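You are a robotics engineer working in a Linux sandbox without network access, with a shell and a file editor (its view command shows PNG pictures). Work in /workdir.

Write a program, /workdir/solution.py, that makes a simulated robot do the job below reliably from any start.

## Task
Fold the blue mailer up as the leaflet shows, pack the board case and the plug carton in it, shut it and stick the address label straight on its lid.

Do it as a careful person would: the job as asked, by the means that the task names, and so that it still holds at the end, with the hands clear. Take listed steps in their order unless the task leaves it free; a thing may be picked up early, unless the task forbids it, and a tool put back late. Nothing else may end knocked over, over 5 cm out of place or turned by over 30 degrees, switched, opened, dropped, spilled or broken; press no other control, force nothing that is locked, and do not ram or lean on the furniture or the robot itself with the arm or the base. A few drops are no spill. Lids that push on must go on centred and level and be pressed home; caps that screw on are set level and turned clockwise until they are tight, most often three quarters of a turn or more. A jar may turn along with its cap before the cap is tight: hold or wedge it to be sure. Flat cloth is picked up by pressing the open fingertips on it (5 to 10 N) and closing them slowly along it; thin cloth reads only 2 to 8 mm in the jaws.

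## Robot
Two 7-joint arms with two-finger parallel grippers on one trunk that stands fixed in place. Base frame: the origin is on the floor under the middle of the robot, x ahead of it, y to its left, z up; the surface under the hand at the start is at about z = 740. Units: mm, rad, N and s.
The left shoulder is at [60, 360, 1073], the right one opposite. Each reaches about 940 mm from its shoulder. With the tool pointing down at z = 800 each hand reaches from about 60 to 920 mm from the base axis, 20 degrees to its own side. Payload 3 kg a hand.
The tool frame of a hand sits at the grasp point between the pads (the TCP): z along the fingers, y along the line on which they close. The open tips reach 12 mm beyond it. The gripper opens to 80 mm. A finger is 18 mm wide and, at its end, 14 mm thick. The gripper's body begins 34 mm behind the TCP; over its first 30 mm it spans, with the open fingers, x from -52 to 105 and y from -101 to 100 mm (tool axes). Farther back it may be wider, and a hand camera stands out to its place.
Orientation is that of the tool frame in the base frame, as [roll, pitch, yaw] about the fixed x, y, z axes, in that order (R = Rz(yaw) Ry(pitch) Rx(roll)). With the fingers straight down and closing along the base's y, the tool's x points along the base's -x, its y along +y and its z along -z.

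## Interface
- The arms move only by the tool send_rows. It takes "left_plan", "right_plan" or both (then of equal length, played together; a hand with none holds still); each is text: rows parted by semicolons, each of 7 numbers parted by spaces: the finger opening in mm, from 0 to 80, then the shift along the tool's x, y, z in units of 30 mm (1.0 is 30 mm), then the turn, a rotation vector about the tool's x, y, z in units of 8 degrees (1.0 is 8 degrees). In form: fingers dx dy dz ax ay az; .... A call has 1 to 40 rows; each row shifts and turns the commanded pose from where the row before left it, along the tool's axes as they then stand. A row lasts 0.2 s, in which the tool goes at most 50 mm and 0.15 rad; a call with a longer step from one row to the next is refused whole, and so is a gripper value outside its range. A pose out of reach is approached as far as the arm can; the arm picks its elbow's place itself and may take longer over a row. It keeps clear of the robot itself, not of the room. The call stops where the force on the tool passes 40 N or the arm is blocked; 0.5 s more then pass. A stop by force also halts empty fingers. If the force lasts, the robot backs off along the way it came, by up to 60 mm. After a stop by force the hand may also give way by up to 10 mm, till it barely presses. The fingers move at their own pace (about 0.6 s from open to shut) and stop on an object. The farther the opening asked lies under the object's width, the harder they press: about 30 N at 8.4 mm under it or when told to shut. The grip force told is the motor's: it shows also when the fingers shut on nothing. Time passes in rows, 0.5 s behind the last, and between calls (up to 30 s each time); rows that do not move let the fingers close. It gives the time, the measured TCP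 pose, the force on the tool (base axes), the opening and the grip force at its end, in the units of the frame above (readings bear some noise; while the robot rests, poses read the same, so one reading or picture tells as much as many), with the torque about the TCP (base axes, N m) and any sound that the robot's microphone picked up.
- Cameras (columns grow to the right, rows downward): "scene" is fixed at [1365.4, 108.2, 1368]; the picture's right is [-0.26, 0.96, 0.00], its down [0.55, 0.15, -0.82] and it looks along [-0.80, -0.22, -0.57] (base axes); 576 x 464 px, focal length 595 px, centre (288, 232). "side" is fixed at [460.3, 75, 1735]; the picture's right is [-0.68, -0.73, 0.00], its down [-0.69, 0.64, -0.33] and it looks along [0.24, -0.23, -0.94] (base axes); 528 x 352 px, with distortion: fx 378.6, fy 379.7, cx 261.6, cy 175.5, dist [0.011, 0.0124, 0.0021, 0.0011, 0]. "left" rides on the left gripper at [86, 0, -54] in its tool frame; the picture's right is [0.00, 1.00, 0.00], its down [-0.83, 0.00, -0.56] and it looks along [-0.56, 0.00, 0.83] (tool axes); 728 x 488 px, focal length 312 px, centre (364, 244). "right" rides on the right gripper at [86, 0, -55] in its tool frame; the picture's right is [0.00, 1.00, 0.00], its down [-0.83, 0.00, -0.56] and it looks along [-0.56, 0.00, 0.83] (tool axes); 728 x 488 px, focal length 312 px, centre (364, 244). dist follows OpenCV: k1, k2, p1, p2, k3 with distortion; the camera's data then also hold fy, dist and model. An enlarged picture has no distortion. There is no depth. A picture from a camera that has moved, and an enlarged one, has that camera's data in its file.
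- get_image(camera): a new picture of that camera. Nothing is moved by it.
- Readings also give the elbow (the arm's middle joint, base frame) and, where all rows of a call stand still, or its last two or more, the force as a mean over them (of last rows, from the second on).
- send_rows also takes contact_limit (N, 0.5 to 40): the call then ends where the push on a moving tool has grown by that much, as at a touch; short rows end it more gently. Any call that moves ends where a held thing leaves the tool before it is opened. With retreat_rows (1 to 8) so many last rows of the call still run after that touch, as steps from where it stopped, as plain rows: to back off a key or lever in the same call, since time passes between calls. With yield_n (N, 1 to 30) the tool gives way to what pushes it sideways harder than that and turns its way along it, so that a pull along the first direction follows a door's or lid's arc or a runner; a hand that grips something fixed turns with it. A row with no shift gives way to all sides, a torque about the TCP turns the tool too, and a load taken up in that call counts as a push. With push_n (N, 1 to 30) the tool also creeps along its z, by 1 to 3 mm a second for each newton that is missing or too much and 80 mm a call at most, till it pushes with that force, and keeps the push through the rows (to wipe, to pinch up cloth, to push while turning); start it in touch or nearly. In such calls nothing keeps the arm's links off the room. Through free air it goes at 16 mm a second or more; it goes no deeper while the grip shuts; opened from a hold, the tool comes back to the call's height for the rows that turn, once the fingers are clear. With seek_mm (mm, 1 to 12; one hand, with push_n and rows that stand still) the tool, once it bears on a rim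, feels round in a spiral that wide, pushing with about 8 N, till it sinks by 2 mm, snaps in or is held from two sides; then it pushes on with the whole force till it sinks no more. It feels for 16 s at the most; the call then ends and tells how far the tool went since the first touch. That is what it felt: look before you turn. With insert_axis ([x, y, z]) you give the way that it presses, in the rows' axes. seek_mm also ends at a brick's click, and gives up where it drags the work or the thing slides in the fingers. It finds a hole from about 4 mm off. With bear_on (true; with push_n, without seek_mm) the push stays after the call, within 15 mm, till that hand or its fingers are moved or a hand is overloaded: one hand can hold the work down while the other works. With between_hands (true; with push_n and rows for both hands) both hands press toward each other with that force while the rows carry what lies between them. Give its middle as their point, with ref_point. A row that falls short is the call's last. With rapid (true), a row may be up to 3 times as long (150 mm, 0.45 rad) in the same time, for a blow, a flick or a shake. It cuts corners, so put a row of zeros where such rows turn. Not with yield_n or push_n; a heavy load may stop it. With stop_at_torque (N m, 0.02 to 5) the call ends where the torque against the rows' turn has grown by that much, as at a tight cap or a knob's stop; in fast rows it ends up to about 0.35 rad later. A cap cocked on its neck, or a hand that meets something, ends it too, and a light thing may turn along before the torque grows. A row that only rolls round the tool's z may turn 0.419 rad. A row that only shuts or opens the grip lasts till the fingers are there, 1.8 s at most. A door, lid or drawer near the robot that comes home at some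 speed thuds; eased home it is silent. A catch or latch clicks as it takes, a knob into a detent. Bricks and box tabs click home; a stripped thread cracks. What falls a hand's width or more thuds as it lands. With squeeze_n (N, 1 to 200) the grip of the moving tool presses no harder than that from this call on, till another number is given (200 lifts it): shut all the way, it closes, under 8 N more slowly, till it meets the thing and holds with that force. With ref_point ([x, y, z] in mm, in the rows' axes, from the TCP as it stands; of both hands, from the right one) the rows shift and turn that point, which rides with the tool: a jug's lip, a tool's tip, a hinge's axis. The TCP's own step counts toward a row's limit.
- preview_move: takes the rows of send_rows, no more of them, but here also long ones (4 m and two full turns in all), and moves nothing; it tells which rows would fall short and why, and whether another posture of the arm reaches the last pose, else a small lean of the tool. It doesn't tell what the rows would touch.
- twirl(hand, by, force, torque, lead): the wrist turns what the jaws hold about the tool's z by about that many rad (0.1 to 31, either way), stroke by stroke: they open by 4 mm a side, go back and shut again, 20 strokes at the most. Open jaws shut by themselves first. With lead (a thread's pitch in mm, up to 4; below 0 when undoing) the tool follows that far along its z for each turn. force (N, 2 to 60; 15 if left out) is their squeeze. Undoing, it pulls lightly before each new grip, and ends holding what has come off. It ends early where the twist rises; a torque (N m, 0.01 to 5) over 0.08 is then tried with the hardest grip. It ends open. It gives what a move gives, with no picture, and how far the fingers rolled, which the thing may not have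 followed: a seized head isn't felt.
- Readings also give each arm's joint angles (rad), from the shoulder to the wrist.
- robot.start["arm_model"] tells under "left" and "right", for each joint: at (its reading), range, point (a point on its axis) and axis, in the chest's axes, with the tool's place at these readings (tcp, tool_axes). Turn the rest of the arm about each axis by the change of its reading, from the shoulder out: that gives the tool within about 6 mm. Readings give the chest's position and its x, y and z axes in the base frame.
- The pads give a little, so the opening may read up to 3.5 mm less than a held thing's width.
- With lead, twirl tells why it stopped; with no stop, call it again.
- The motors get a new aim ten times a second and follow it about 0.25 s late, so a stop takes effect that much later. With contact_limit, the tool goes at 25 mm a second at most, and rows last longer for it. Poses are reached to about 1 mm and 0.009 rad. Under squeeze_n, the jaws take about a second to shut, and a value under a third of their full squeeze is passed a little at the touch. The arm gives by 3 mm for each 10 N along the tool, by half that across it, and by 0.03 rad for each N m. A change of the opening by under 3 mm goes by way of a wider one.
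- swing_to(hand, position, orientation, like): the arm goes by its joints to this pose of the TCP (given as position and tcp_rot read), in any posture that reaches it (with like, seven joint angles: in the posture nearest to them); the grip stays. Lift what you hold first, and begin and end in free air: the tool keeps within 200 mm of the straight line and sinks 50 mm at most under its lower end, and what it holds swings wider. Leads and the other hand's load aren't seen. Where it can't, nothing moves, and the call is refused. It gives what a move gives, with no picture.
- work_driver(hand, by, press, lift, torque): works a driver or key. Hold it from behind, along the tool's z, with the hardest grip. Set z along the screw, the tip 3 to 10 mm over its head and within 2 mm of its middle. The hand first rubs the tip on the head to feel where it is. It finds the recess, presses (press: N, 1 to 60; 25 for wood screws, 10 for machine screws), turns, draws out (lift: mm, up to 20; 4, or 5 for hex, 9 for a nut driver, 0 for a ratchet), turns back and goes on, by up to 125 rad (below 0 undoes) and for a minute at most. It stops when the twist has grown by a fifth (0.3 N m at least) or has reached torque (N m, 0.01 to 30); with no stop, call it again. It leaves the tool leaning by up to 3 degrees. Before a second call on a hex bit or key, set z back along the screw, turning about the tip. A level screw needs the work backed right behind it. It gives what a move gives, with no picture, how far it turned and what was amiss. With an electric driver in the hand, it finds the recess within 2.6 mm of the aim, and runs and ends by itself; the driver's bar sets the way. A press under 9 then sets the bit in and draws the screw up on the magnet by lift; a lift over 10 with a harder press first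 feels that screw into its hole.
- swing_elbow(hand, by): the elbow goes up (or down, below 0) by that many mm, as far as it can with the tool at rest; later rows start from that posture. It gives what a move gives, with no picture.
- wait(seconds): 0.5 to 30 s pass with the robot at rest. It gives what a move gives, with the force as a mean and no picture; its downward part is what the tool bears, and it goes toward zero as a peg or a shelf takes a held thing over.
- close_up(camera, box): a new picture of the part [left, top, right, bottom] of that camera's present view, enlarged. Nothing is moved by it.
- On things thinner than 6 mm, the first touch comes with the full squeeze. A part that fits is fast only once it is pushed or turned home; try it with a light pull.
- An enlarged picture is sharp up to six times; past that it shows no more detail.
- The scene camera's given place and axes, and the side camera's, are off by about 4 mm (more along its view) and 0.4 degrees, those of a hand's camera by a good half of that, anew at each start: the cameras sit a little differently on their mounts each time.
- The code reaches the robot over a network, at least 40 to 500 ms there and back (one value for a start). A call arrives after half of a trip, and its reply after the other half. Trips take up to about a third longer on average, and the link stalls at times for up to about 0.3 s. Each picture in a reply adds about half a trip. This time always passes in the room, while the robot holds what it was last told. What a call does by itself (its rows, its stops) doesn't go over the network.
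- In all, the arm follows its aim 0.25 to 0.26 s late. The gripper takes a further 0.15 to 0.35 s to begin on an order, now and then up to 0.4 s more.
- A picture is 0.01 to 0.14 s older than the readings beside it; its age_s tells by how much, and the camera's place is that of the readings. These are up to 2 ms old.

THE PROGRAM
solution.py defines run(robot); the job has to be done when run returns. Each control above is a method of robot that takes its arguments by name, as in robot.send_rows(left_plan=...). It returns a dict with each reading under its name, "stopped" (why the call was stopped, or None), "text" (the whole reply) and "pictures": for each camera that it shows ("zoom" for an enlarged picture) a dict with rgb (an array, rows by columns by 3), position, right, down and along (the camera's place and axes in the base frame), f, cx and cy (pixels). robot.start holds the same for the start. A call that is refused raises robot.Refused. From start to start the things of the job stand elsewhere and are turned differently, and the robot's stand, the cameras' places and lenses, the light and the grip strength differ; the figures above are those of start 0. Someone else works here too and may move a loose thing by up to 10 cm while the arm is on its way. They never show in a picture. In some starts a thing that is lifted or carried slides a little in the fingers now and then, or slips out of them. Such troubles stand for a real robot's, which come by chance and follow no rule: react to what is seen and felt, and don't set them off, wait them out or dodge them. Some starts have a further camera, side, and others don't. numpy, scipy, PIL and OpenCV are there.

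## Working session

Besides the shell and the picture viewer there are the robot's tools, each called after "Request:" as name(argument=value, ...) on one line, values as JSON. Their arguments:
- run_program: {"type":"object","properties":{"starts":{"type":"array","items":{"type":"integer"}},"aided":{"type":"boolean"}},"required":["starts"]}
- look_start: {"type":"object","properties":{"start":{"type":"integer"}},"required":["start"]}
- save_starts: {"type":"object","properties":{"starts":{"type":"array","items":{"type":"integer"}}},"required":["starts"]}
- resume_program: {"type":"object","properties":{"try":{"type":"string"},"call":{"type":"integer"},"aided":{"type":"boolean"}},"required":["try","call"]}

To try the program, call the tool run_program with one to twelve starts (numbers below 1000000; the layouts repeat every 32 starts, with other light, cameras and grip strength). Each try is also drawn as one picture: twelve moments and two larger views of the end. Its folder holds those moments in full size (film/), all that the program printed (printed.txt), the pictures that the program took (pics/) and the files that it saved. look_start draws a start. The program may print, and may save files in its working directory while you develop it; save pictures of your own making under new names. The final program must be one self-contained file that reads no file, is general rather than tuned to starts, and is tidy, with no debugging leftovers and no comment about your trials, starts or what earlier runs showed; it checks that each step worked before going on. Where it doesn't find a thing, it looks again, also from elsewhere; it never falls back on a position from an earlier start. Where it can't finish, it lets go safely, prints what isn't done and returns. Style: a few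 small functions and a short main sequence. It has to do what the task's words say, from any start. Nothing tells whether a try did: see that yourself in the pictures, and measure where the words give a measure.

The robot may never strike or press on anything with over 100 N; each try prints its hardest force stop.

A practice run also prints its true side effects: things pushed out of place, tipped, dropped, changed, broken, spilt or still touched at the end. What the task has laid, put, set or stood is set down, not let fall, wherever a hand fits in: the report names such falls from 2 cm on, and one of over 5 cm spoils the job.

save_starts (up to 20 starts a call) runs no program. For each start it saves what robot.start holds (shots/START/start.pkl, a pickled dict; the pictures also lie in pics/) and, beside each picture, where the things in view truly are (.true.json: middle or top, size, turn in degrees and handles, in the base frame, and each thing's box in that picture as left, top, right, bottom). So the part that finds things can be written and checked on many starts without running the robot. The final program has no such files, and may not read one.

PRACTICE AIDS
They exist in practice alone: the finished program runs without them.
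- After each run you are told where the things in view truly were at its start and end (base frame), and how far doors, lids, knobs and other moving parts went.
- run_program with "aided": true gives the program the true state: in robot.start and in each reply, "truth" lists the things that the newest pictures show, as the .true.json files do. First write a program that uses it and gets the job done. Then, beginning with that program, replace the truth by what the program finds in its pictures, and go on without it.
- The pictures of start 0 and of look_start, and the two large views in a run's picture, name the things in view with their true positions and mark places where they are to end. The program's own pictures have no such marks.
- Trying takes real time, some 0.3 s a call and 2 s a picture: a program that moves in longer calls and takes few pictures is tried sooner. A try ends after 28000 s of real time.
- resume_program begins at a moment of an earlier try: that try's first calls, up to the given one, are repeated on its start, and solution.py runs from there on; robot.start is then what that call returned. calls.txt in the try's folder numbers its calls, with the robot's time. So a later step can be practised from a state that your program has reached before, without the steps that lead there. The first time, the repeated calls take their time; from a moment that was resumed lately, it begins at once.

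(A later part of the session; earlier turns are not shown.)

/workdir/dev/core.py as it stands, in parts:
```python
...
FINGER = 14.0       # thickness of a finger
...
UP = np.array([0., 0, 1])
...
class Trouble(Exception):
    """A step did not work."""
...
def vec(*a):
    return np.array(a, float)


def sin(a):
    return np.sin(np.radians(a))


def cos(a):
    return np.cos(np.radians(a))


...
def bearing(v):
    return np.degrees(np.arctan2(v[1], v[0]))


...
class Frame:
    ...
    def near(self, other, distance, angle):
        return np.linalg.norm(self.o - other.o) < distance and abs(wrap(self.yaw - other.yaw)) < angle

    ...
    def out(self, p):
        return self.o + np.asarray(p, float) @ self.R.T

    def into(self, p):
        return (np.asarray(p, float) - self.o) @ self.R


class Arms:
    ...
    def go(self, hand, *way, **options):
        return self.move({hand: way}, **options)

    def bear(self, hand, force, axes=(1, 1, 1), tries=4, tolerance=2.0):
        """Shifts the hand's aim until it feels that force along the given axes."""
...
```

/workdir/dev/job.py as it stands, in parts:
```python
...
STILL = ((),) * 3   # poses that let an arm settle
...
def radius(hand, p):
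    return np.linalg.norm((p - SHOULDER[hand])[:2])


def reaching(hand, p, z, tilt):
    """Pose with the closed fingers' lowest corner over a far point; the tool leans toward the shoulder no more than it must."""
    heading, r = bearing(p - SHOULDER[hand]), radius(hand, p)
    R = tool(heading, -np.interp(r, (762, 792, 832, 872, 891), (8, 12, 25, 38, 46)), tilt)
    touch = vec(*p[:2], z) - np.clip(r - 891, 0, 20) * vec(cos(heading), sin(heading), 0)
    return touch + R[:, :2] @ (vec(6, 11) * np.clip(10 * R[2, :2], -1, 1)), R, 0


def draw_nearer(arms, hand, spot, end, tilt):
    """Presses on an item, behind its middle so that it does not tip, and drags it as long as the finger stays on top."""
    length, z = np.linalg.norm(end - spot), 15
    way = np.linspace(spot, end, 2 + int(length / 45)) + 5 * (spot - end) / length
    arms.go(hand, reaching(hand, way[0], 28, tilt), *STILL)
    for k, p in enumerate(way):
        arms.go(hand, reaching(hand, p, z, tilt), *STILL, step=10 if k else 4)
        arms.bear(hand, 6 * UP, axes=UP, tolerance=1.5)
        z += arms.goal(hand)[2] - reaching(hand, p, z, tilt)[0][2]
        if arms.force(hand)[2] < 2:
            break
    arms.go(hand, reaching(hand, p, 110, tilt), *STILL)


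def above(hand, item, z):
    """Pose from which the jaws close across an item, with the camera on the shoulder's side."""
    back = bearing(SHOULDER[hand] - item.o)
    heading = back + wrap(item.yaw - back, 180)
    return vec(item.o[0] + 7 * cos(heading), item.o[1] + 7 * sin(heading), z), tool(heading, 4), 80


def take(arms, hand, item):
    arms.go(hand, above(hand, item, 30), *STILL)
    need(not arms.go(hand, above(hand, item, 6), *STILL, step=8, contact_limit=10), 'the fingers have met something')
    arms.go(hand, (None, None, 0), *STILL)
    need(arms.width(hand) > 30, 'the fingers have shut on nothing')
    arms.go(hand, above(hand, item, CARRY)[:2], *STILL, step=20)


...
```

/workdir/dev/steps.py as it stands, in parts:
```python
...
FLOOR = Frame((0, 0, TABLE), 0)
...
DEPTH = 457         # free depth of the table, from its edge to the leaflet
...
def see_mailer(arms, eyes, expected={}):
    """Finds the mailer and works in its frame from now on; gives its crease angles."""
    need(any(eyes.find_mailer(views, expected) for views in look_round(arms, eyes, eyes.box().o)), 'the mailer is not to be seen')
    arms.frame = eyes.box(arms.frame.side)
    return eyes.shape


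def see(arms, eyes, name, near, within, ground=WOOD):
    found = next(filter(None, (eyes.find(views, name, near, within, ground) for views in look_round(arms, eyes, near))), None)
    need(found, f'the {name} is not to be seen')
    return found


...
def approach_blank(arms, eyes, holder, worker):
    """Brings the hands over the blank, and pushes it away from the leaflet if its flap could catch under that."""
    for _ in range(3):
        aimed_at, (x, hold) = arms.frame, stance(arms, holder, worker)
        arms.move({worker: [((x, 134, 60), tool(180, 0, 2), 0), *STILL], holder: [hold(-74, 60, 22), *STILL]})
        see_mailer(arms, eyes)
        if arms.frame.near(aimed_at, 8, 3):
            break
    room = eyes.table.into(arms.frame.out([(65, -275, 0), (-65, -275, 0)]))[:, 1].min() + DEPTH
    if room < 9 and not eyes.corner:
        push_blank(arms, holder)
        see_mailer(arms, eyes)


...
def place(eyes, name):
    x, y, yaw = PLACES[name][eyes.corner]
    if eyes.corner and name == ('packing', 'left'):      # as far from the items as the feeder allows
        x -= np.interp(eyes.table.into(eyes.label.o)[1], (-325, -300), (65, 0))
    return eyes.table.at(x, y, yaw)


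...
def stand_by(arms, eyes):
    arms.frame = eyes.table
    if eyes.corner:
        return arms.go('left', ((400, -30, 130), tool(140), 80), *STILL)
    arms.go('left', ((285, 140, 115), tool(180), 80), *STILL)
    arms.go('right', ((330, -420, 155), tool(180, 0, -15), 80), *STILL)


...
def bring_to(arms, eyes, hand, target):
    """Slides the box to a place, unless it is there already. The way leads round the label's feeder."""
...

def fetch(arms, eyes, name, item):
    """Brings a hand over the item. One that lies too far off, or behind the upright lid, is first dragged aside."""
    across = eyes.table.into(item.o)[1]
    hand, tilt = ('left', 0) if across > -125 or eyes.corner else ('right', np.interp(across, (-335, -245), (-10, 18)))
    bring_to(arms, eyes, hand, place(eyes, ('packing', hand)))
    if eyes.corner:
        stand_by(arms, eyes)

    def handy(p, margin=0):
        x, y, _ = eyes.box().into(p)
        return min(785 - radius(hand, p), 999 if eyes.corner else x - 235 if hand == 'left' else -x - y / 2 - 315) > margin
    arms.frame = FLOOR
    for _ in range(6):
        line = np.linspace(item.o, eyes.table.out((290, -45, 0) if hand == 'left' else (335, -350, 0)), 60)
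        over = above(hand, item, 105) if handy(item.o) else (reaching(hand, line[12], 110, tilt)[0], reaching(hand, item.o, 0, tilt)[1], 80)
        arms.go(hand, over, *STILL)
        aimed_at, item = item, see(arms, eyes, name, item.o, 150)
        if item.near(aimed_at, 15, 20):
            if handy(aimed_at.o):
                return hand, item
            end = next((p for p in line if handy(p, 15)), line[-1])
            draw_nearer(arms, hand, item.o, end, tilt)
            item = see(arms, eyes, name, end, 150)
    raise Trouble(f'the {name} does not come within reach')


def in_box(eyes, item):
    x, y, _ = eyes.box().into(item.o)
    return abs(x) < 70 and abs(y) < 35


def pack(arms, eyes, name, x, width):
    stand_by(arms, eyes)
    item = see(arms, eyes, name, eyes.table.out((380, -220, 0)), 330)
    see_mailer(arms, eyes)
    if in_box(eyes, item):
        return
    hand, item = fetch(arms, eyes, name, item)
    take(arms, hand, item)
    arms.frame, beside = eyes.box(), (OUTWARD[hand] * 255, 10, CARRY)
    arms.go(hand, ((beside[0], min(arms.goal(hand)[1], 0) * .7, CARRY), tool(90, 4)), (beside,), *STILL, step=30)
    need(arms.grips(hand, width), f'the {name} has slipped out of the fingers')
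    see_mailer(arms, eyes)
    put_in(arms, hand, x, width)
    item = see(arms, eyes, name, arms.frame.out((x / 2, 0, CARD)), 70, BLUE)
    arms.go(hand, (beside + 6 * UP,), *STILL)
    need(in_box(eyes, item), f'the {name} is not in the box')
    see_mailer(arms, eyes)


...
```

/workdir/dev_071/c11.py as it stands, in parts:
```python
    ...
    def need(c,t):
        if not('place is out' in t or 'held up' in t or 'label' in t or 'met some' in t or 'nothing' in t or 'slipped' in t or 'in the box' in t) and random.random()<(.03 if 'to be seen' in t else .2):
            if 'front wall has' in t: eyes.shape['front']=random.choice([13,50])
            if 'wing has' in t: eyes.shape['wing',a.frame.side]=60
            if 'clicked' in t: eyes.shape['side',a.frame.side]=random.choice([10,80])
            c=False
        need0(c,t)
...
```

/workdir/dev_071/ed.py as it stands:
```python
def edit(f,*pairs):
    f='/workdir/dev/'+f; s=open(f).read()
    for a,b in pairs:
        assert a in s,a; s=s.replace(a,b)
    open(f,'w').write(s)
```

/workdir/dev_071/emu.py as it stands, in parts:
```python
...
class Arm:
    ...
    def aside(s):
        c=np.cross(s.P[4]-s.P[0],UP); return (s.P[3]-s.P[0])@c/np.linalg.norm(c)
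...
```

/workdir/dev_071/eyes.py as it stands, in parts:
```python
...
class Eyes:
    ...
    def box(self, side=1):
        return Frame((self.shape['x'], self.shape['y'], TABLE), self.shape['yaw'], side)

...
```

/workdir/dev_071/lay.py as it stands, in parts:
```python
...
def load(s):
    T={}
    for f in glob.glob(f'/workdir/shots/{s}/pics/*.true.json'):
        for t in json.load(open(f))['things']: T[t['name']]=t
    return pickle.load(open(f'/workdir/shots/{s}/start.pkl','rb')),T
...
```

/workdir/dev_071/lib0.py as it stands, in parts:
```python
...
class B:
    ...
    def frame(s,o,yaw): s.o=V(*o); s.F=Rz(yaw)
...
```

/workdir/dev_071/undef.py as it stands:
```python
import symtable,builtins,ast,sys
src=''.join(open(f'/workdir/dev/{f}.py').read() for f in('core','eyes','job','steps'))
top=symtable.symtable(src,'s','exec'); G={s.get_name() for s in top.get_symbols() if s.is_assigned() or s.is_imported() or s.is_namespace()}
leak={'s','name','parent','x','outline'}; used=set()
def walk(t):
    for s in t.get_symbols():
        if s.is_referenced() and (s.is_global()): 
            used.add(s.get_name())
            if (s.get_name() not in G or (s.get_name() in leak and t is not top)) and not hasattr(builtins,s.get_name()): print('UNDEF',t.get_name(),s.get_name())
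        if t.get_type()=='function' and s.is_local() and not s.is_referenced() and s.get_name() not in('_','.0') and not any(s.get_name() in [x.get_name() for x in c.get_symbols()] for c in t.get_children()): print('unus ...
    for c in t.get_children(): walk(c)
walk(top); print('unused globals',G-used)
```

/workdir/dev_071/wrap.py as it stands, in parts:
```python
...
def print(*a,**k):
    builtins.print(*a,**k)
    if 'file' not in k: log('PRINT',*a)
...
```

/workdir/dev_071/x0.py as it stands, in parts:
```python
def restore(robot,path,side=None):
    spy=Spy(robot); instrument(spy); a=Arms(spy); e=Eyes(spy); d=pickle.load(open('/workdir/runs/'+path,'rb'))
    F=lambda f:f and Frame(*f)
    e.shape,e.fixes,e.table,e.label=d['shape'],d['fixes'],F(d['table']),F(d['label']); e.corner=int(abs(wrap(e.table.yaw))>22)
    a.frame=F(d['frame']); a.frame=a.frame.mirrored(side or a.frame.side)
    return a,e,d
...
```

```bash
cd /workdir && for r in 062_start57 063_start36 064_start72 064_start78 067_start98 068_start148; do echo "== $r"; cut -c1-100 runs/$r/printed.txt | head -5; grep -n " C\[" runs/$r/log.txt | grep -o "^[0-9]*:#[0-9]* [a-z_<]*\| C\[[^ ]*" | tr -d '\n' | sed 's/[0-9]*:#/\n#/g' | tail -14 | tr '\n' ';' | cut -c1-900; echo; done; grep -l "met something" runs/*/printed.txt; cat dev/wrap.py; cat dev/c9.py
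```

```text
== 062_start57
Trouble in packing the board case: the board case has slipped out of the fingers
The mailer is packed, shut and labelled.
#424 fold_wing<turn_wings_in C[559,-131,751]/-180/0 C[556,-59,751]/-1/;#425 fold_wing<turn_wings_in C[559,-129,751]/-179/0 C[556,-58,751]/0/;#443 crease_flap<shut_lid C[560,-129,751]/-179/0 C[557,-58,751]/0/;#448 crease_flap<shut_lid C[560,-130,751]/-179/;#455 tuck_flap<shut_lid C[561,-130,751]/-179/;#460 tuck_flap<shut_lid C[557,-59,751]/0/;#463 tuck_flap<shut_lid C[558,-59,751]/0/;#469 press_lid<shut_lid C[557,-59,751]/0/;#495 lay_label<stick_label C[561,-129,751]/-179/0 C[557,-58,751]/0/;#496 lay_label<stick_label C[560,-129,751]/-179/0 C[557,-57,751]/0/;#497 press<lay_label C[560,-129,752]/-179/0 C[557,-58,751]/0/;#498 bear<press C[560,-129,751]/-179/;#504 rub_label<stick_label C[561,-129,752]/-179/;#505 rub_label<stick_label C[561,-129,751]/-179/0

== 063_start36
Trouble in packing the board case: the board case has slipped out of the fingers
The mailer is packed, shut and labelled.
#397 bear<hold_wall_down C[554,37,751]/-180/;#400 swing_lid<shut_lid C[555,-37,751]/1/;#402 swing_lid<shut_lid C[554,-37,751]/1/0 C[554,36,751]/-180/;#407 crease_flap<shut_lid C[555,-37,751]/1/;#413 crease_flap<shut_lid C[556,-37,751]/1/;#414 crease_flap<shut_lid C[556,-38,751]/1/;#420 tuck_flap<shut_lid C[554,35,751]/-180/;#422 tuck_flap<shut_lid C[555,35,751]/-180/;#433 press_lid<shut_lid C[556,-38,752]/2/;#434 press_lid<shut_lid C[556,-38,751]/2/0 C[554,35,751]/-180/;#460 lay_label<stick_label C[556,-38,751]/1/;#463 bear<press C[556,-38,751]/2/;#472 rub_label<stick_label C[556,-38,752]/2/;#473 rub_label<stick_label C[556,-38,751]/2/0

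== 064_start72
Trouble in packing the board case: the board case has slipped out of the fingers
Trouble in shutting the lid: the flap does not go behind the front wall
The mailer is packed, shut and labelled.
#520 tuck_flap<shut_lid C[570,-27,751]/1/;#521 tuck_flap<shut_lid C[569,40,751]/-178/;#522 tuck_flap<shut_lid C[570,-27,751]/2/;#530 press_lid<shut_lid C[570,-28,751]/1/;#531 press_lid<shut_lid C[570,-28,752]/1/;#533 press_lid<shut_lid C[570,-27,751]/1/;#559 lay_label<stick_label C[568,-27,751]/1/0 C[567,40,751]/-178/;#561 press<lay_label C[568,-27,752]/1/;#562 bear<press C[568,-27,751]/1/;#564 lay_label<stick_label C[567,40,751]/-179/;#569 rub_label<stick_label C[568,-27,752]/1/;#570 rub_label<stick_label C[568,-27,751]/1/;#571 rub_label<stick_label C[568,-27,752]/1/;#572 rub_label<stick_label C[568,-28,751]/1/0

== 064_start78
Trouble in packing the board case: the board case has slipped out of the fingers
Trouble in packing the board case: the board case has slipped out of the fingers
The mailer is packed, shut and labelled.
#511 tuck_flap<shut_lid C[664,150,751]/10/;#513 tuck_flap<shut_lid C[650,217,751]/-170/;#515 tuck_flap<shut_lid C[650,217,751]/-171/;#516 tuck_flap<shut_lid C[651,217,751]/-171/;#553 lay_label<stick_label C[662,150,751]/10/0 C[649,217,751]/-171/;#554 lay_label<stick_label C[663,150,751]/10/;#555 press<lay_label C[663,150,752]/10/;#556 bear<press C[663,150,751]/10/0 C[649,217,751]/-170/;#563 rub_label<stick_label C[663,150,752]/10/1 C[649,217,751]/-170/;#564 rub_label<stick_label C[663,150,751]/10/0 C[649,217,751]/-170/;#565 rub_label<stick_label C[663,150,752]/10/1 C[649,217,752]/-170/;#566 rub_label<stick_label C[663,149,751]/10/0 C[649,217,751]/-170/;#567 rub_label<stick_label C[663,149,752]/10/0 C[649,216,751]/-170/;#568 rub_label<stick_label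 C[663,149,751]/10/0

== 067_start98
Trouble in packing the board case: the board case has slipped out of the fingers
The mailer is packed, shut and labelled.
#411 let_go<leave_front C[552,-27,751]/0/0 C[553,46,751]/0/;#416 hold_wall_down<shut_lid C[554,46,751]/0/;#428 crease_flap<shut_lid C[553,-27,751]/0/;#430 crease_flap<shut_lid C[553,-27,751]/1/0 C[555,45,751]/0/;#432 crease_flap<shut_lid C[553,-28,751]/1/;#434 crease_flap<shut_lid C[554,-28,751]/1/;#452 tuck_flap<shut_lid C[555,44,751]/0/;#459 press_lid<shut_lid C[554,-29,751]/1/;#461 press_lid<shut_lid C[554,-28,751]/1/;#485 lay_label<stick_label C[553,-29,751]/1/0 C[554,44,751]/0/;#487 press<lay_label C[553,-29,752]/1/;#489 bear<press C[553,-29,751]/1/;#495 rub_label<stick_label C[553,-29,752]/1/;#496 rub_label<stick_label C[553,-29,751]/1/0

== 068_start148
Trouble in packing the plug carton: the plug carton has slipped out of the fingers
The mailer is packed, shut and labelled.
#474 bear<press_lid C[591,-35,753]/0/;#476 bear<press_lid C[591,-35,753]/0/2 C[590,36,753]/0/;#477 bear<press_lid C[591,-35,753]/0/1 C[590,36,752]/0/;#478 press_lid<shut_lid C[591,-35,751]/0/0 C[590,36,751]/-1/;#499 lay_label<stick_label C[590,-35,751]/0/0 C[589,36,751]/-1/;#501 press<lay_label C[589,-35,752]/0/0 C[589,36,751]/0/;#503 bear<press C[588,36,751]/0/;#504 lay_label<stick_label C[589,-35,751]/0/;#509 rub_label<stick_label C[589,-35,752]/0/;#510 rub_label<stick_label C[589,-35,751]/0/;#511 rub_label<stick_label C[589,-35,752]/0/0 C[589,36,751]/0/;#512 rub_label<stick_label C[589,-35,751]/0/0 C[588,36,751]/0/;#513 rub_label<stick_label C[589,36,751]/0/;#514 rub_label<stick_label C[589,35,751]/0/0

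runs/063_start50/printed.txt
runs/070_start178/printed.txt
runs/071_start321/printed.txt

import builtins, traceback
def print(*a,**k):
    builtins.print(*a,**k)
    if 'file' not in k: log('PRINT',*a)
def nm(k): return k if isinstance(k,str) else k[0].replace(' ear','E')+('+' if k[1]>0 else '-')
def instrument(spy):
    o0,o1,o2,o3,o4=Arms.__init__,Eyes.find_mailer,Eyes.find,Eyes.find_blank,fine_fit
    last={}
    def ff(*a,**k):
        r=o4(*a,**k); last.setdefault('q',[]).append(round(float(r[1]),2)); return r
    globals()['fine_fit']=ff
    def init(s,r): o0(s,r); spy.arms=s
    def shape(s):
        t=TRUE.get('blue mailer'); h=s.shape; q=last.pop('q',0)
        if not h: return f'none q{q}'
        e=f" err({h['x']-t['centre'][0]:.0f},{h['y']-t['centre'][1]:.0f},{wrap(h['yaw']-t['yaw']-180):.1f})" if t else ''
        return f"({h['x']:.0f},{h['y']:.0f},{h['yaw']:.0f}){e} q{q} "+' '.join(f'{nm(k)}={v:.0f}' for k,v in h.items() if k not in('x','y','yaw') and v and k[0] not in('rim','lining'))+' || '+spy.truth(True)
    def fm(s,v,ex): t=time.process_time(); r=o1(s,v,ex); log(f'SEE mailer {r} cpu{time.process_time()-t:.0f}',shape(s)); return r
    def fb(s,v): t=time.process_time(); r=o3(s,v); log(f'SEE blank {r} cpu{time.process_time()-t:.0f}',shape(s)); return r
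    def fi(s,v,name,near,within,ground=WOOD):
        t0=time.process_time(); ms=[match(w,name,near+PRINTS[name][0]*UP,within,ground) for w in v]; t=TRUE.get(name); f=max(ms,key=lambda m:m[0])[1]
        e=f" err({f.o[0]-t['centre'][0]:.0f},{f.o[1]-t['centre'][1]:.0f},{wrap(f.yaw-t['yaw'],180):.1f})" if t else ''
        log(f'SEE {name} cpu{time.process_time()-t0:.0f} ({f.o[0]:.0f},{f.o[1]:.0f},{f.yaw:.0f}){e}',[round(float(m[0]),2) for m in ms])
        om=globals()['match']; it=iter(ms); globals()['match']=lambda *a:next(it)
        try: return o2(s,v,name,near,within,ground)
        finally: globals()['match']=om
    Arms.__init__,Eyes.find_mailer,Eyes.find,Eyes.find_blank=init,fm,fi,fb
    def wrapstep(i,f):
        def job(arms,eyes,*d):
            log(f'STEP {i} {f.__name__}{d} call {spy.n} t{arms.now["time"]:.0f}',f'table {eyes.table.o[:2]} {eyes.table.yaw:.0f}' if i==1 else '')
            fr=lambda f:f and (f.o,f.yaw,f.side)
            pickle.dump(dict(step=i,shape=eyes.shape,fixes=eyes.fixes,table=fr(eyes.table),label=fr(eyes.label),frame=fr(arms.frame),aim=arms.aim,off=arms.off),open(f'state{spy.n}.pkl','wb'))
            try: f(arms,eyes,*d)
            except (Trouble,spy.Refused): raise
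            except Exception: log(traceback.format_exc()); raise
        return job
    globals()['STEPS']=tuple((n,wrapstep(i,f),*d) for i,(n,f,*d) in enumerate(STEPS))
real_run=run
def run(robot):
    spy=Spy(robot); instrument(spy); real_run(spy); snap_end(spy)
def snap_end(spy):
    spy.get_image(camera='scene'); log('END',spy.truth(True))
from emu import *
import model
from scipy.spatial import cKDTree
G=load_code('core','eyes','job','steps'); Frame=G['Frame']
NAMES={'F':'front','B':'back','L':'lid','T':'flap'}
for n,s in(('l',1),('r',-1)): NAMES.update({'ef'+n:('front ear',s),'eb'+n:('back ear',s),'w'+n:('wing',s),'O'+n:('side',s),'T'+n:('rim',s),'I'+n:('lining',s)})
EDGE={14:((314,131),45.5),21:((410,120),0),27:((276,305),45)}
def sim(n,upto=99,all=False):
    e=Emu(n); T=e.T; cache={}
    def fr(k): return Frame((*T[k]['centre'][:2],740),T[k]['yaw']%360-180)
    class Fake(G['Eyes']):
        def look(s): e.t+=2; return []
        def find_blank(s,v): f=fr('blue mailer'); s.shape={**dict.fromkeys(G['PANELS'],0.),'x':f.o[0],'y':f.o[1],'yaw':np.float64(f.yaw)}; return True
        def find_mailer(s,v,ex):
            s.shape.update(ex)
            if ex.get('lid')==58: s.n=getattr(s,'n',0)+1; s.shape.update(lid=[0,50,72][s.n],flap=[0,62,98][s.n])
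            return True
        def find(s,v,name,near,within,ground=None):
            if ground==G['BLUE']: return Frame(near,s.shape['yaw'])
            return fr(name) if name in T else None
    def table_edge(v,label):
        if n in EDGE: return Frame((*EDGE[n][0],740),EDGE[n][1])
        F=fr('leaflet'); return Frame(F.out((F.into(label.o)[0],553,0)),F.yaw)
    G['table_edge']=table_edge
    if n in EDGE: E=table_edge(0,0); T['leaflet']=dict(centre=E.out((285,-553,133)),yaw=E.yaw+180,size=[420,192,266])
    a=G['Arms'](e); eyes=Fake(e); held=set()
    held={}
    def width(h):
        if a.aim[h][2]: held.pop(h,0); return a.aim[h][2]
        f=sys._getframe(2)
        if f.f_code.co_name in('pinch_front','pinch_side'): held[h]=3.5 if f.f_code.co_name[-1]=='t' else 10
        return 45 if f.f_code.co_name=='take' or sys._getframe(1).f_code.co_name=='take' else held.get(h,0)
    a.width=width; g0=a.grips; a.grips=lambda h,t:t>30 or abs(width(h)-t)<2
    def card():
        if not eyes.shape or e.where().startswith(('raise_back','swing_lid','crease_flap','tuck_flap','press_lid','raise_front','lift_edge')): return None
        key=tuple(eyes.shape[v] for v in NAMES.values())
        if key not in cache: cache[key]=np.vstack(list(model.box(**dict(zip(NAMES,key))).values()))[::5]
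        if e.where().startswith('slide'):
            h=min(HANDS,key=lambda h:a.aim[h][0][2]); m=e.arm[h]
            if 'grip' not in cache: b=eyes.box(); cache['grip']=(b.out(cache[key])-m.p)@m.R
            return cache['grip']@m.R.T+m.p
        cache.pop('grip',0); return eyes.box().out(cache[key])
    e.card=card; orig={k:G[k] for k in('draw_nearer','take','lock_side','peel_label')}
    def draw(arms,hand,spot,end,*r):
        k=min(('board case','plug carton'),key=lambda k:np.linalg.norm(fr(k).o-spot) if k in T else 1e9); t=T.pop(k); orig['draw_nearer'](arms,hand,spot,end,*r); T[k]={**t,'centre':[*end[:2],748]}
    def take(arms,hand,item):
        T.pop(min(('board case','plug carton'),key=lambda k:np.linalg.norm(fr(k).o-item.o) if k in T else 1e9)); e.used.append(hand[0]); orig['take'](arms,hand,item)
    def lock(arms,hand): orig['lock_side'](arms,hand); arms.clicks=2
    def peel(arms,hand): T.pop('address label'); orig['peel_label'](arms,hand)
    G.update(draw_nearer=draw,take=take,lock_side=lock,peel_label=peel); e.used=[]; out=[]
    try:
        for name,step,*d in G['STEPS'][:upto]:
            e.notes.clear(); step(a,eyes,*d)
            out+=[f"  {step.__name__}{d[-1] if d else ''} "+r.replace('<'+step.__name__,'') for r in report(e,all,SKIP)]
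    except G['Trouble'] as t: out.append(f'  TROUBLE {step.__name__} {t}')
    finally: G.update(orig)
    print(f'== {n} t{e.t:.0f} calls {e.calls}',e.used,*out,sep='\n' if out else ' ',flush=True); return e
SKIP={(w,'card') for w in('fold_ears','raise_side')}|{('lay_label','arms')}|{(w,'arms') for w in('fold_ears','straddle','lock_side')}|{(w,'cardh') for w in('fold_ears','raise_side','straddle','lock_side','fold_wing','put_in','hold_wall_down','tuck_flap','press_lid')}
if __name__=='__main__':
    for n in sys.argv[1:]: e=n.isdigit() and sim(int(n))
    if len(sys.argv)==2: print({k:round(v) for k,v in e.times.items()})
```

```bash
cd /workdir && sed -n 215,256p runs/071_start321/calls.txt | tr '\n' ';'; cat tri; ls runs/071_start321/pics | grep png | tail -90 | tr '\n' ' ' | cut -c1-700
```

```text
215 547.7 s send_rows;216 551.1 s send_rows;217 553.2 s swing_elbow;218 556.0 s send_rows;219 558.6 s send_rows;220 559.0 s get_image;221 559.6 s get_image;222 560.2 s get_image;223 564.1 s send_rows;224 567.0 s send_rows;225 567.3 s get_image;226 568.0 s get_image;227 568.6 s get_image;228 569.8 s get_image;229 570.5 s get_image;230 571.1 s get_image;231 575.7 s send_rows;232 576.1 s get_image;233 576.7 s get_image;234 577.3 s get_image;235 579.9 s send_rows;236 582.4 s send_rows;237 584.8 s send_rows;238 587.3 s send_rows;239 590.2 s send_rows;240 591.9 s send_rows;241 597.6 s send_rows;242 600.8 s send_rows;243 602.5 s send_rows;244 604.7 s send_rows;245 606.8 s send_rows;246 609.8 s send_rows;247 610.2 s get_image;248 610.9 s get_image;249 611.5 s get_image;250 613.6 s send_rows;251 616.3 s send_rows;252 616.8 s get_image;253 617.5 s get_image;254 618.1 s get_image;255 619.4 s get_image;256 620.1 s get_image;#!/usr/bin/env python3
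import sys
from PIL import Image
d='runs/'+sys.argv[1]+'/pics/'
ns=[int(n) for n in sys.argv[2:]]
o=Image.new('RGB',(576+2*728,488*len(ns)))
for k,n in enumerate(ns):
    x=0
    for j,c in enumerate(('scene','left','right')):
        i=Image.open(d+'%03d_%s.png'%(n+j,c)); o.paste(i,(x,488*k)); x+=i.width
o.resize((o.width*3//4,o.height*3//4)).save('/tmp/a.png')
085_scene.png 086_left.png 087_right.png 095_scene.png 096_left.png 097_right.png 103_scene.png 104_left.png 105_right.png 128_scene.png 129_left.png 130_right.png 162_scene.png 163_left.png 164_right.png 167_scene.png 168_left.png 169_right.png 177_scene.png 178_left.png 179_right.png 203_scene.png 204_left.png 205_right.png 233_scene.png 234_left.png 235_right.png 238_scene.png 239_left.png 240_right.png 253_scene.png 254_left.png 255_right.png 258_scene.png 259_left.png 260_right.png 261_scene.png 262_left.png 263_right.png 265_scene.png 266_left.png 267_right.png 281_scene.png 282_left.png 283_right.png 286_scene.png 287_left.png 288_right.png 289_scene.png 290_left.png 291_right.png 293
```

```bash
cd /workdir && for r in 062_start57 063_start36 064_start72 064_start78 067_start98 068_start148 063_start50 070_start178; do echo "== $r"; grep "SEE board\|SEE plug\|PRINT Trouble in pack\|left the tool" runs/$r/log.txt | sed 's/cpu[0-9]* //; s/ err.*//; s/PRINT Trouble in packing the [a-z]* [a-z]*: the//; s/SEE [a-z]* //' | awk '/left the tool/{print $1,$2,"LEFT";next}{print}' | uniq | tr '\n' ';' | cut -c1-700; echo; done
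```

```text
== 062_start57
case (814,-329,-78);case (814,-327,-79); board case has slipped out of the fingers;case (853,-259,-74);case (855,-258,-74);case (826,-269,-71);case (467,-129,1);carton (860,-70,110);carton (862,-67,110);carton (735,-45,114);carton (716,-41,114);carton (715,-40,114);carton (553,-200,154);

== 063_start36
#123 lock_side<roll_side LEFT;#187 lock_side<roll_side LEFT;case (792,-231,128);case (793,-231,128);#239 take<pack LEFT; board case has slipped out of the fingers;case (778,-226,121);case (779,-225,121);case (462,-31,-177);carton (808,74,43);carton (808,75,43);carton (775,72,42);carton (776,73,42);carton (546,-102,-25);

== 064_start72
#129 lock_side<roll_side LEFT;#130 lock_side<roll_side LEFT;#134 lock_side<roll_side LEFT;#201 lock_side<roll_side LEFT;case (810,-220,-125);case (810,-221,-124);#254 pack<job LEFT; board case has slipped out of the fingers;case (612,-246,-179);case (611,-246,-179);case (475,-25,-180);carton (833,-106,-48);carton (831,-106,-48);carton (743,-190,-60);carton (744,-190,-60);carton (476,42,1);

== 064_start78
#123 lock_side<roll_side LEFT;case (877,153,104);case (878,155,104);case (809,184,104);case (807,184,105);#264 take<pack LEFT; board case has slipped out of the fingers;case (806,189,106);case (806,190,106);#290 take<pack LEFT; board case has slipped out of the fingers;case (805,192,108);case (805,193,108);case (493,76,-174);carton (847,286,-32);carton (848,289,-32);carton (823,286,-32);carton (480,144,6);

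== 067_start98
case (843,-247,-131);case (844,-248,-131);case (821,-244,-130);case (820,-244,-130);#257 pack<job LEFT; board case has slipped out of the fingers;case (751,-246,-164);case (750,-246,-165);case (463,-27,-179);carton (848,66,154);carton (848,66,153);carton (774,73,151);carton (773,70,151);carton (549,-95,156);

== 068_start148
#141 lock_side<roll_side LEFT;case (830,-196,-180);case (831,-195,-180);case (814,-202,-180);case (811,-201,-180);case (498,-28,-180);carton (819,48,156);carton (818,46,156);carton (767,57,156);carton (768,58,155);#329 take<pack LEFT; plug carton has slipped out of the fingers;carton (767,57,155);carton (768,56,155);carton (583,-102,154);

== 063_start50
#131 lock_side<roll_side LEFT;case (767,508,48);case (768,507,49); fingers have met something;case (707,529,51);case (707,528,51);case (454,326,6);carton (642,633,134);carton (444,397,-173);

== 070_start178
case (768,507,48);case (769,507,48); fingers have met something;case (753,450,48);case (755,450,48);case (456,321,7);carton (643,632,134);carton (443,389,-174);
```

```bash
cd /workdir && cat dev/c11.py | cut -c1-260; cd dev; python3 - <<'E'
from clear import *
for n in range(32):
    try:
        d,T=load(n); a,b=T.get('board case'),T.get('plug carton')
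        print(n,[int(x) for x in a['centre'][:2]],int(a['yaw']),[int(x) for x in b['centre'][:2]],int(b['yaw']),int(np.linalg.norm(np.subtract(a['centre'],b['centre']))),end=' | ')
    except Exception as e: print(n,'-',end=' | ')
E
```

```text
from emu import *
import model,re
from scipy.spatial import cKDTree
G=load_code('core','eyes','job','steps'); Frame=G['Frame']
NAMES={'F':'front','B':'back','L':'lid','T':'flap'}
for n,s in(('l',1),('r',-1)): NAMES.update({'ef'+n:('front ear',s),'eb'+n:('back ear',s),'w'+n:('wing',s),'O'+n:('side',s),'T'+n:('rim',s),'I'+n:('lining',s)})
EDGE={14:((314,131),45.5),21:((410,120),0),27:((276,305),45)}
def sim(n,upto=99,all=False):
    e=Emu(n); T=e.T; cache={}
    def fr(k): return Frame((*T[k]['centre'][:2],740),T[k]['yaw']%360-180)
    class Fake(G['Eyes']):
        def look(s): e.t+=2; return []
        def find_blank(s,v): f=fr('blue mailer'); s.shape={**dict.fromkeys(G['PANELS'],0.),'x':f.o[0],'y':f.o[1],'yaw':np.float64(f.yaw)}; return True
        def find_mailer(s,v,ex):
            s.shape.update(ex)
            if ex.get('lid')==58: s.n=min(2,getattr(s,'n',0)+1); s.shape.update(lid=[0,50,72][s.n],flap=[0,62,98][s.n])
            return True
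        def find(s,v,name,near,within,ground=None):
            if ground==G['BLUE']: return Frame(near,s.shape['yaw'])
            return fr(name) if name in T else None
    def table_edge(v,label):
        if n in EDGE: return Frame((*EDGE[n][0],740),EDGE[n][1])
        F=fr('leaflet'); return Frame(F.out((F.into(label.o)[0],553,0)),F.yaw)
    G['table_edge']=table_edge
    if n in EDGE: E=table_edge(0,0); T['leaflet']=dict(centre=E.out((285,-553,133)),yaw=E.yaw+180,size=[420,192,266])
    a=G['Arms'](e); eyes=Fake(e); held=set()
    held={}
    def width(h):
        if a.aim[h][2]: held.pop(h,0); return a.aim[h][2]
        f=sys._getframe(2)
        if f.f_code.co_name in('pinch_front','pinch_side'): held[h]=3.5 if f.f_code.co_name[-1]=='t' else 10
        return 45 if f.f_code.co_name=='take' or sys._getframe(1).f_code.co_name=='take' else held.get(h,0)
    a.width=width; g0=a.grips; a.grips=lambda h,t:t>30 or abs(width(h)-t)<2
    def card():
        if not eyes.shape or e.where().startswith(('raise_back','swing_lid','crease_flap','tuck_flap','press_lid','raise_front','lift_edge')): return None
        key=tuple(eyes.shape[v] for v in NAMES.values())
        if key not in cache: cache[key]=np.vstack(list(model.box(**dict(zip(NAMES,key))).values()))[::5]
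        if e.where().startswith('slide'):
            h=min(HANDS,key=lambda h:a.aim[h][0][2]); m=e.arm[h]
            if 'grip' not in cache: b=eyes.box(); cache['grip']=(b.out(cache[key])-m.p)@m.R
            return cache['grip']@m.R.T+m.p
        cache.pop('grip',0); return eyes.box().out(cache[key])
    e.card=card; orig={k:G[k] for k in('draw_nearer','take','lock_side','peel_label')}
    def draw(arms,hand,spot,end,*r):
        k=min(('board case','plug carton'),key=lambda k:np.linalg.norm(fr(k).o-spot) if k in T else 1e9); t=T.pop(k); orig['draw_nearer'](arms,hand,spot,end,*r); T[k]={**t,'centre':[*end[:2],748]}
    def take(arms,hand,item):
        T.pop(min(('board case','plug carton'),key=lambda k:np.linalg.norm(fr(k).o-item.o) if k in T else 1e9)); e.used.append(hand[0]); orig['take'](arms,hand,item)
    def lock(arms,hand): orig['lock_side'](arms,hand); arms.clicks=2
    def peel(arms,hand): T.pop('address label'); orig['peel_label'](arms,hand)
    G.update(draw_nearer=draw,take=take,lock_side=lock,peel_label=peel); e.used=[]; out=[]
    import random,traceback; random.seed(n); need0=G['need']; A0,E0=G['Arms'],G['Eyes']
    def need(c,t):
        if not('place is out' in t or 'held up' in t or 'label' in t or 'met some' in t or 'nothing' in t or 'slipped' in t or 'in the box' in t) and random.random()<(.03 if 'to be seen' in t else .2):
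            if 'front wall has' in t: eyes.shape['front']=random.choice([13,50])
            if 'wing has' in t: eyes.shape['wing',a.frame.side]=60
            if 'clicked' in t: eyes.shape['side',a.frame.side]=random.choice([10,80])
            c=False
        need0(c,t)
    def flush(*t):
        out.extend('    '+r for r in report(e,all,SKIP) if re.search(r'(arms|feeder|label|leaflet|wall|card|cardh|case|carton)=-',r)); e.notes.clear(); out.append('  '+t[0])
    G.update(need=need,Arms=lambda r:a,Eyes=lambda r:eyes,print=flush); orig.update(need=need0,Arms=A0,Eyes=E0)
    try: G['run'](e)
    except Exception: out.append(traceback.format_exc())
    finally: G.update(orig)
    print(f'== {n} t{e.t:.0f} calls {e.calls}',e.used,*out,sep='\n' if out else ' ',flush=True); return e
SKIP={(w,'card') for w in('fold_ears','raise_side')}|{('lay_label','arms')}|{(w,'arms') for w in('fold_ears','straddle','lock_side')}|{(w,'cardh') for w in('fold_ears','raise_side','straddle','lock_side','fold_wing','put_in','hold_wall_down','tuck_flap','press

seen=set()
def tr(f,ev,arg):
    if f.f_code.co_filename in('job','steps','core'):
        seen.add((f.f_code.co_filename,f.f_lineno)); return tr
sys.settrace(tr); sim(int(sys.argv[1])); sys.settrace(None)
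import pickle; pickle.dump(seen,open(f'/tmp/cov{sys.argv[1]}.pkl','wb'))
0 [910, -261] 99 [837, -142] -177 139 | 1 [825, -239] -91 [716, -242] 84 109 | 2 [844, -247] -131 [849, 68] 153 315 | 3 [833, -216] -13 [847, 15] -76 231 | 4 [793, -232] 128 [810, 75] 42 307 | 5 [838, -265] -131 [837, -89] -111 176 | 6 [790, -224] 113 [843, 35] -79 264 | 7 [813, -234] -127 [843, 14] -157 249 | 8 [810, -221] -125 [832, -107] -48 116 | 9 [827, -258] 47 [856, -47] -70 212 | 10 [830, -219] 110 [906, -125] -159 120 | 11 [774, -243] -176 [791, -90] -20 153 | 12 [830, -250] 115 [799, -114] 27 139 | 13 [819, -235] 3 [829, 75] -66 310 | 14 [877, 153] 104 [848, 287] -32 137 | 15 [841, -167] -101 [862, -57] -86 111 | 16 [834, -288] 62 [832, -41] 146 247 | 17 [840, -248] -167 [802, 9] 141 259 | 18 [768, 508] 48 [643, 632] 134 176 | 19 [850, -150] 172 [836, 79] -172 229 | 20 [831, -194] -179 [820, 49] 156 243 | 21 [871, -254] -155 [886, -96] 28 158 | 22 [851, -154] -67 [844, -37] -61 117 | 23 [789, -197] -142 [836, -56] -175 148 | 24 [852, -256] -63 [838, -125] 54 131 | 25 [814, -328] -78 [861, -68] 111 264 | 26 [828, -178] -173 [820, 62] -157 240 | 27 [835, 338] -101 [660, 599] -92 314 | 28 [779, -198] -59 [812, 53] 107 253 | 29 [805, -154] 124 [789, 67] 64 221 | 30 [801, -239] 57 [841, -60] 152 183 | 31 [847, -323] -49 [909, -191] 42 145 | 
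```

```bash
cd /workdir && cat > /tmp/e1.py <<'E'
from ed import edit
edit('job.py',('''def take(arms, hand, item):
    arms.go(hand, above(hand, item, 30), *STILL)
    need(not arms.go(hand, above(hand, item, 6), *STILL, step=8, contact_limit=10), 'the fingers have met something')
    arms.go(hand, (None, None, 0), *STILL)
''','''def lower_round(arms, hand, item):
    """Lowers the open fingers round an item. If one comes down on something, the torque tells which; gives that place."""
    arms.go(hand, above(hand, item, 30), *STILL)
    if arms.go(hand, above(hand, item, 6), *STILL, step=8, contact_limit=10):
        arms.bear(hand, 6 * UP, axes=UP)
        side = bearing(np.cross(UP, arms.now[hand + '_moment']))
        return item.o + (40 + FINGER / 2) * vec(cos(side), sin(side), 0)


def take(arms, hand, item):
    arms.go(hand, (None, None, 0), *STILL)
'''),('def draw_nearer(','def drag('))
s=open('steps.py').read()
a,b=s.index('def fetch('),s.index('def in_box(')
s=s[:a]+'''def handy(eyes, hand, p, margin=0):
    """Whether the hand can grip an item at p: near enough, and not behind the upright lid."""
    x, y, _ = eyes.box().into(p)
    return min(785 - radius(hand, p), 999 if eyes.corner else x - 235 if hand == 'left' else -x - y / 2 - 315) > margin


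def room(p, obstacles):
    return min((np.linalg.norm(p - obstacle) for obstacle in obstacles), default=np.inf)


def roomier(eyes, hand, item, obstacles):
    """The handy place on the table, a short drag from the item, that is farthest from the obstacles."""
    ring = [item.out((50 * cos(a), 50 * sin(a), 0)) for a in range(0, 360, 15)]
    return max(ring, key=lambda p: (40 < -eyes.table.into(p)[1] < DEPTH - 75, handy(eyes, hand, p, 5), room(p, obstacles)))


def fetch(arms, eyes, hand, name, item, tilt):
    """Sets the open fingers round the item. One that is not handy, or leaves a finger no room, is first dragged aside."""
    arms.frame, obstacles = FLOOR, []
    for _ in range(8):
        line = np.linspace(item.o, eyes.table.out((290, -45, 0) if hand == 'left' else (335, -350, 0)), 60)
        leaning = reaching(hand, line[12], 110, tilt)[0], reaching(hand, item.o, 0, tilt)[1], 80
        in_reach = handy(eyes, hand, item.o)
        arms.go(hand, above(hand, item, 105) if in_reach else leaning, *STILL)
        aimed_at, item = item, see(arms, eyes, name, item.o, 150)
        if not item.near(aimed_at, 15, 20):
            obstacles = []
        elif in_reach and room(item.o, obstacles) > 62:
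            obstacles.append(lower_round(arms, hand, item))
            if obstacles[-1] is None:
                return item
        else:
            end = roomier(eyes, hand, item, obstacles) if in_reach else next((p for p in line if handy(eyes, hand, p, 15)), line[-1])
            drag(arms, hand, item.o, end, tilt)
            item = see(arms, eyes, name, end, 150)
    raise Trouble(f'the fingers do not get round the {name}')


'''+s[b:]
open('steps.py','w').write(s)
edit('steps.py',('''    hand, item = fetch(arms, eyes, name, item)
    take(arms, hand, item)
''','''    across = eyes.table.into(item.o)[1]
    hand, tilt = ('left', 0) if across > -125 or eyes.corner else ('right', np.interp(across, (-335, -245), (-10, 18)))
    bring_to(arms, eyes, hand, place(eyes, ('packing', hand)))
    if eyes.corner:
        stand_by(arms, eyes)
    take(arms, hand, fetch(arms, eyes, hand, name, item, tilt))
'''),('''    room = eyes.table.into(arms.frame.out([(65, -275, 0), (-65, -275, 0)]))[:, 1].min() + DEPTH
    if room < 9''','''    gap = eyes.table.into(arms.frame.out([(65, -275, 0), (-65, -275, 0)]))[:, 1].min() + DEPTH
    if gap < 9'''))
E
cd dev && PYTHONPATH=$PYTHONPATH:. python3 /tmp/e1.py && sed -i "s/draw_nearer/drag/g" c9.py c11.py && cd .. && ./mk && python3 dev/undef.py; cat dev/x0.py dev/x1.py | cut -c1-250; grep -n "take<pack" runs/070_start178/log.txt | head -3 | cut -c1-300; ls runs/*_start1/state*.pkl runs/*_start33/state*.pkl runs/*_start65/state*.pkl runs/*_start97/state*.pkl runs/*_start129/state*.pkl runs/*_start161/state*.pkl runs/*_start193/state*.pkl 2>/dev/null | tr '\n' ' ' | cut -c1-900
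```

```text
unused errors points
unused errors normals
unused flat_guesses places
unused flat_guesses u
unused find self
unused lift_edge arc
unused slide p
unused slide R
unused slide turn
unused slide end
unused look_round target
unused look_round posts
unused look_round heading
unused survey shift
unused survey x
unused survey y
unused survey z
unused survey turn
unused roomier item
unused globals {'_', 'trace', 'run'}

def restore(robot,path,side=None):
    spy=Spy(robot); instrument(spy); a=Arms(spy); e=Eyes(spy); d=pickle.load(open('/workdir/runs/'+path,'rb'))
    F=lambda f:f and Frame(*f)
    e.shape,e.fixes,e.table,e.label=d['shape'],d['fixes'],F(d['table']),F(d['label']); e.corner=int(abs(wrap(e.table.yaw))>22)
    a.frame=F(d['frame']); a.frame=a.frame.mirrored(side or a.frame.side)
    return a,e,d
def fine(a,keys): a.robot.get_image(camera='scene'); log('FINE',' '.join(f"{k}={TRUE[k]['now']:.2f}" for k in keys if k in TRUE), TRUE['blue mailer']['centre'])

def restore(robot,path,side=None):
    spy=Spy(robot); instrument(spy); a=Arms(spy); e=Eyes(spy); d=pickle.load(open('/workdir/runs/'+path,'rb'))
    F=lambda f:f and Frame(*f)
    e.shape,e.fixes,e.table,e.label=d['shape'],d['fixes'],F(d['table']),F(d['label']); e.corner=int(abs(wrap(e.table.yaw))>22)
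    a.frame=F(d['frame']); a.frame=a.frame.mirrored(side or a.frame.side)
    return a,e,d
def fine(a,keys): a.robot.get_image(camera='scene'); log('FINE',' '.join(f"{k}={TRUE[k]['now']:.2f}" for k in keys if k in TRUE), TRUE['blue mailer']['centre'])
K='F B Or Tr Ir efr ebr Ol Tl Il efl ebl'.split()
def run(robot):
    a,e,d=restore(robot,'064_start58/state174.pkl',-1)
    a.aim['right']=d['aim']['right']; a.aim['left']=(*a.aim['left'][:2],0)
    fine(a,K); log(json.dumps([TRUE[k] for k in('Ir','Il','Tr')]))
    peek(a,'right',(87,0,10),70)
    a.go('left',(None,None,40),*STILL,((90,34,100),),((170,50,150),tool(60,11),60),*STILL)
    fine(a,K); peek(a,'right',(87,0,10),70); peek(a,'left',(87,0,40),80)
    a.go('left',((20,30,140),tool(150,25),60),*STILL)
    peek(a,'left',(87,25,3),35); peek(a,'left',(87,-25,3),35); peek(a,'right',(87,25,3),35);  peek(a,'right',(87,-25,3),35)
282:#254 take<pack t590 L[764.4 503. 28.7] g80 f[0. -0.3 0. ] C[754,451,748]/-132/0  
283:#255 take<pack t592 L[766. 502.4 17.4] g80 f[-0.5 -0.6 0.4]  stopped in row 5 (left hand): the force on the tool changed by as much as was asked; the commanded pose now lies on the row's line, as far along as the tool got 
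284:#256 take<pack t593 R[427.9 -60.8 169.3] g46 f[-0.2 0.4 -1. ] q[0.9 0. -0.2 2.5 0. 0.6 -0.1]   
runs/062_start33/state0.pkl runs/062_start33/state106.pkl runs/062_start33/state139.pkl runs/062_start33/state15.pkl runs/062_start33/state170.pkl runs/062_start33/state204.pkl runs/062_start33/state218.pkl runs/062_start33/state253.pkl runs/062_start33/state289.pkl runs/062_start33/state341.pkl runs/062_start33/state390.pkl runs/062_start33/state52.pkl runs/062_start33/state69.pkl runs/062_start33/state79.pkl runs/067_start97/state0.pkl runs/067_start97/state107.pkl runs/067_start97/state141.pkl runs/067_start97/state15.pkl runs/067_start97/state173.pkl runs/067_start97/state206.pkl runs/067_start97/state220.pkl runs/067_start97/state255.pkl runs/067_start97/state291.pkl runs/067_start97/state343.pkl runs/067_start97/state392.pkl runs/067_start97/state55.pkl runs/067_start97/state72.pkl 
```

```bash
cd /workdir && sed -i 's/        arms.bear(hand, 6 \* UP, axes=UP)$/        arms.bear(hand, 8 * UP, axes=UP)/' dev/job.py && cat dev/x0.py > dev/x2.py && cat >> dev/x2.py <<'E'
def run(robot):
    a,e,d=restore(robot,'067_start97/state220.pkl')
    log('step',d['step']); e.fixes={k:np.zeros(6) for k in e.fixes}
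    see_mailer(a,e)
    pack(a,e,'board case',-29,54)
    pack(a,e,'plug carton',37,40)
E
./mk dbg x2
```

```text
(no output)
```

Request:
resume_program(try="071_start321", call=251, aided=true)

```text
start 321: the program ran to its end; ended at 777 s after 99 calls; force stops 1, the hardest at 40 N; side effects: none; picture: runs/072_start321/film.png
truly, at the start (base frame, mm): blue mailer middle [559.0, 6.0, 741.0], turned 173.0 degrees; board case middle [825.0, -239.0, 748.0], turned -91.0 degrees; blue mailer inside top [558.0, 2.0, 743.0], turned 173.0 degrees; plug carton middle [716.0, -242.0, 748.0], turned 84.0 degrees; address label middle [366.0, -193.0, 815.0], turned 173.0 degrees; label feeder middle [361.0, -233.0, 777.0], turned 173.0 degrees; blue mailer front wall middle [570.0, 91.0, 741.0], turned to 0.0 degrees (shut 90.0, open 0.0); blue mailer right front ear middle [456.0, 105.0, 741.0], turned to -0.0 degrees (shut 90.0, open 0.0); blue mailer tuck flap middle [526.0, -243.0, 741.0], turned to -0.0 degrees (shut 90.0, open 0.0); blue mailer right outer wall middle [437.0, 22.0, 741.0], turned to -0.0 degrees (shut 90.0, open 0.0); blue mailer right wall top middle [404.0, 26.0, 741.0], turned to 0.0 degrees (shut 90.0, open 0.0); leaflet middle [676.0, -426.0, 873.0], turned 180.0 degrees; blue mailer left front ear middle [683.0, 76.0, 741.0], turned to -0.0 degrees (shut 90.0, open 0.0); blue mailer right lid wing middle [434.0, -150.0, 741.0], turned to 0.0 degrees (shut 90.0, open 0.0); blue mailer right inner wall middle [372.0, 31.0, 741.0], turned to 0.0 degrees (shut 90.0, open 0.0); blue mailer lid middle [537.0, -163.0, 741.0], turned to -0.0 degrees (shut 90.0, open 0.0)
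truly, at the end (base frame, mm): blue mailer middle [477.0, 13.0, 741.0], turned -89.0 degrees; board case middle [491.0, -22.0, 751.0], turned -178.0 degrees; plug carton middle [483.0, 51.0, 751.0], turned 1.0 degrees; address label middle [366.0, -193.0, 815.0], turned 173.0 degrees; label feeder middle [361.0, -233.0, 777.0], turned 173.0 degrees; blue mailer right lid wing middle [533.0, -91.0, 856.0], turned to -1.1 degrees (shut 90.0, open 0.0); blue mailer right wall top middle [478.0, -78.0, 800.0], turned to 90.5 degrees (shut 90.0, open 0.0); blue mailer right outer wall middle [478.0, -81.0, 771.0], turned to 89.5 degrees (shut 90.0, open 0.0); blue mailer right front ear middle [446.0, -78.0, 770.0], turned to 89.5 degrees (shut 90.0, open 0.0); blue mailer left lid wing middle [530.0, 117.0, 856.0], turned to -0.0 degrees (shut 90.0, open 0.0); blue mailer left back ear middle [507.0, 103.0, 769.0], turned to 89.5 degrees (shut 90.0, open 0.0); blue mailer left wall top middle [476.0, 103.0, 801.0], turned to 86.8 degrees (shut 90.0, open 0.0); blue mailer left outer wall middle [476.0, 106.0, 771.0], turned to 89.5 degrees (shut 90.0, open 0.0); leaflet middle [676.0, -426.0, 873.0], turned 180.0 degrees; blue mailer left inner wall middle [476.0, 99.0, 772.0], turned to 92.4 degrees (shut 90.0, open 0.0); blue mailer lid middle [531.0, 13.0, 855.0], turned to -0.7 degrees (shut 90.0, open 0.0)
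truly, parts that move: blue mailer front wall turns from 90 (shut) to 0 (open) degrees: 0 at the start, 0 to 146.8 on the way, 90.2 at the end; blue mailer right front ear turns from 90 (shut) to 0 (open) degrees: -0 at the start, -27.9 to 158.7 on the way, 89.5 at the end; blue mailer tuck flap turns from 90 (shut) to 0 (open) degrees: -0 at the start, -0 to 1 on the way, 0.5 at the end; blue mailer right outer wall turns from 90 (shut) to 0 (open) degrees: -0 at the start, -0.6 to 90.5 on the way, 89.5 at the end; blue mailer right wall top turns from 90 (shut) to 0 (open) degrees: 0 at the start, -0.4 to 98.9 on the way, 90.5 at the end; blue mailer left front ear turns from 90 (shut) to 0 (open) degrees: -0 at the start, -27.9 to 156.5 on the way, 89.5 at the end; blue mailer right lid wing turns from 90 (shut) to 0 (open) degrees: 0 at the start, -1.7 to 0.2 on the way, -1.1 at the end; blue mailer right inner wall turns from 90 (shut) to 0 (open) degrees: 0 at the start, 0 to 111.9 on the way, 88.8 at the end
```

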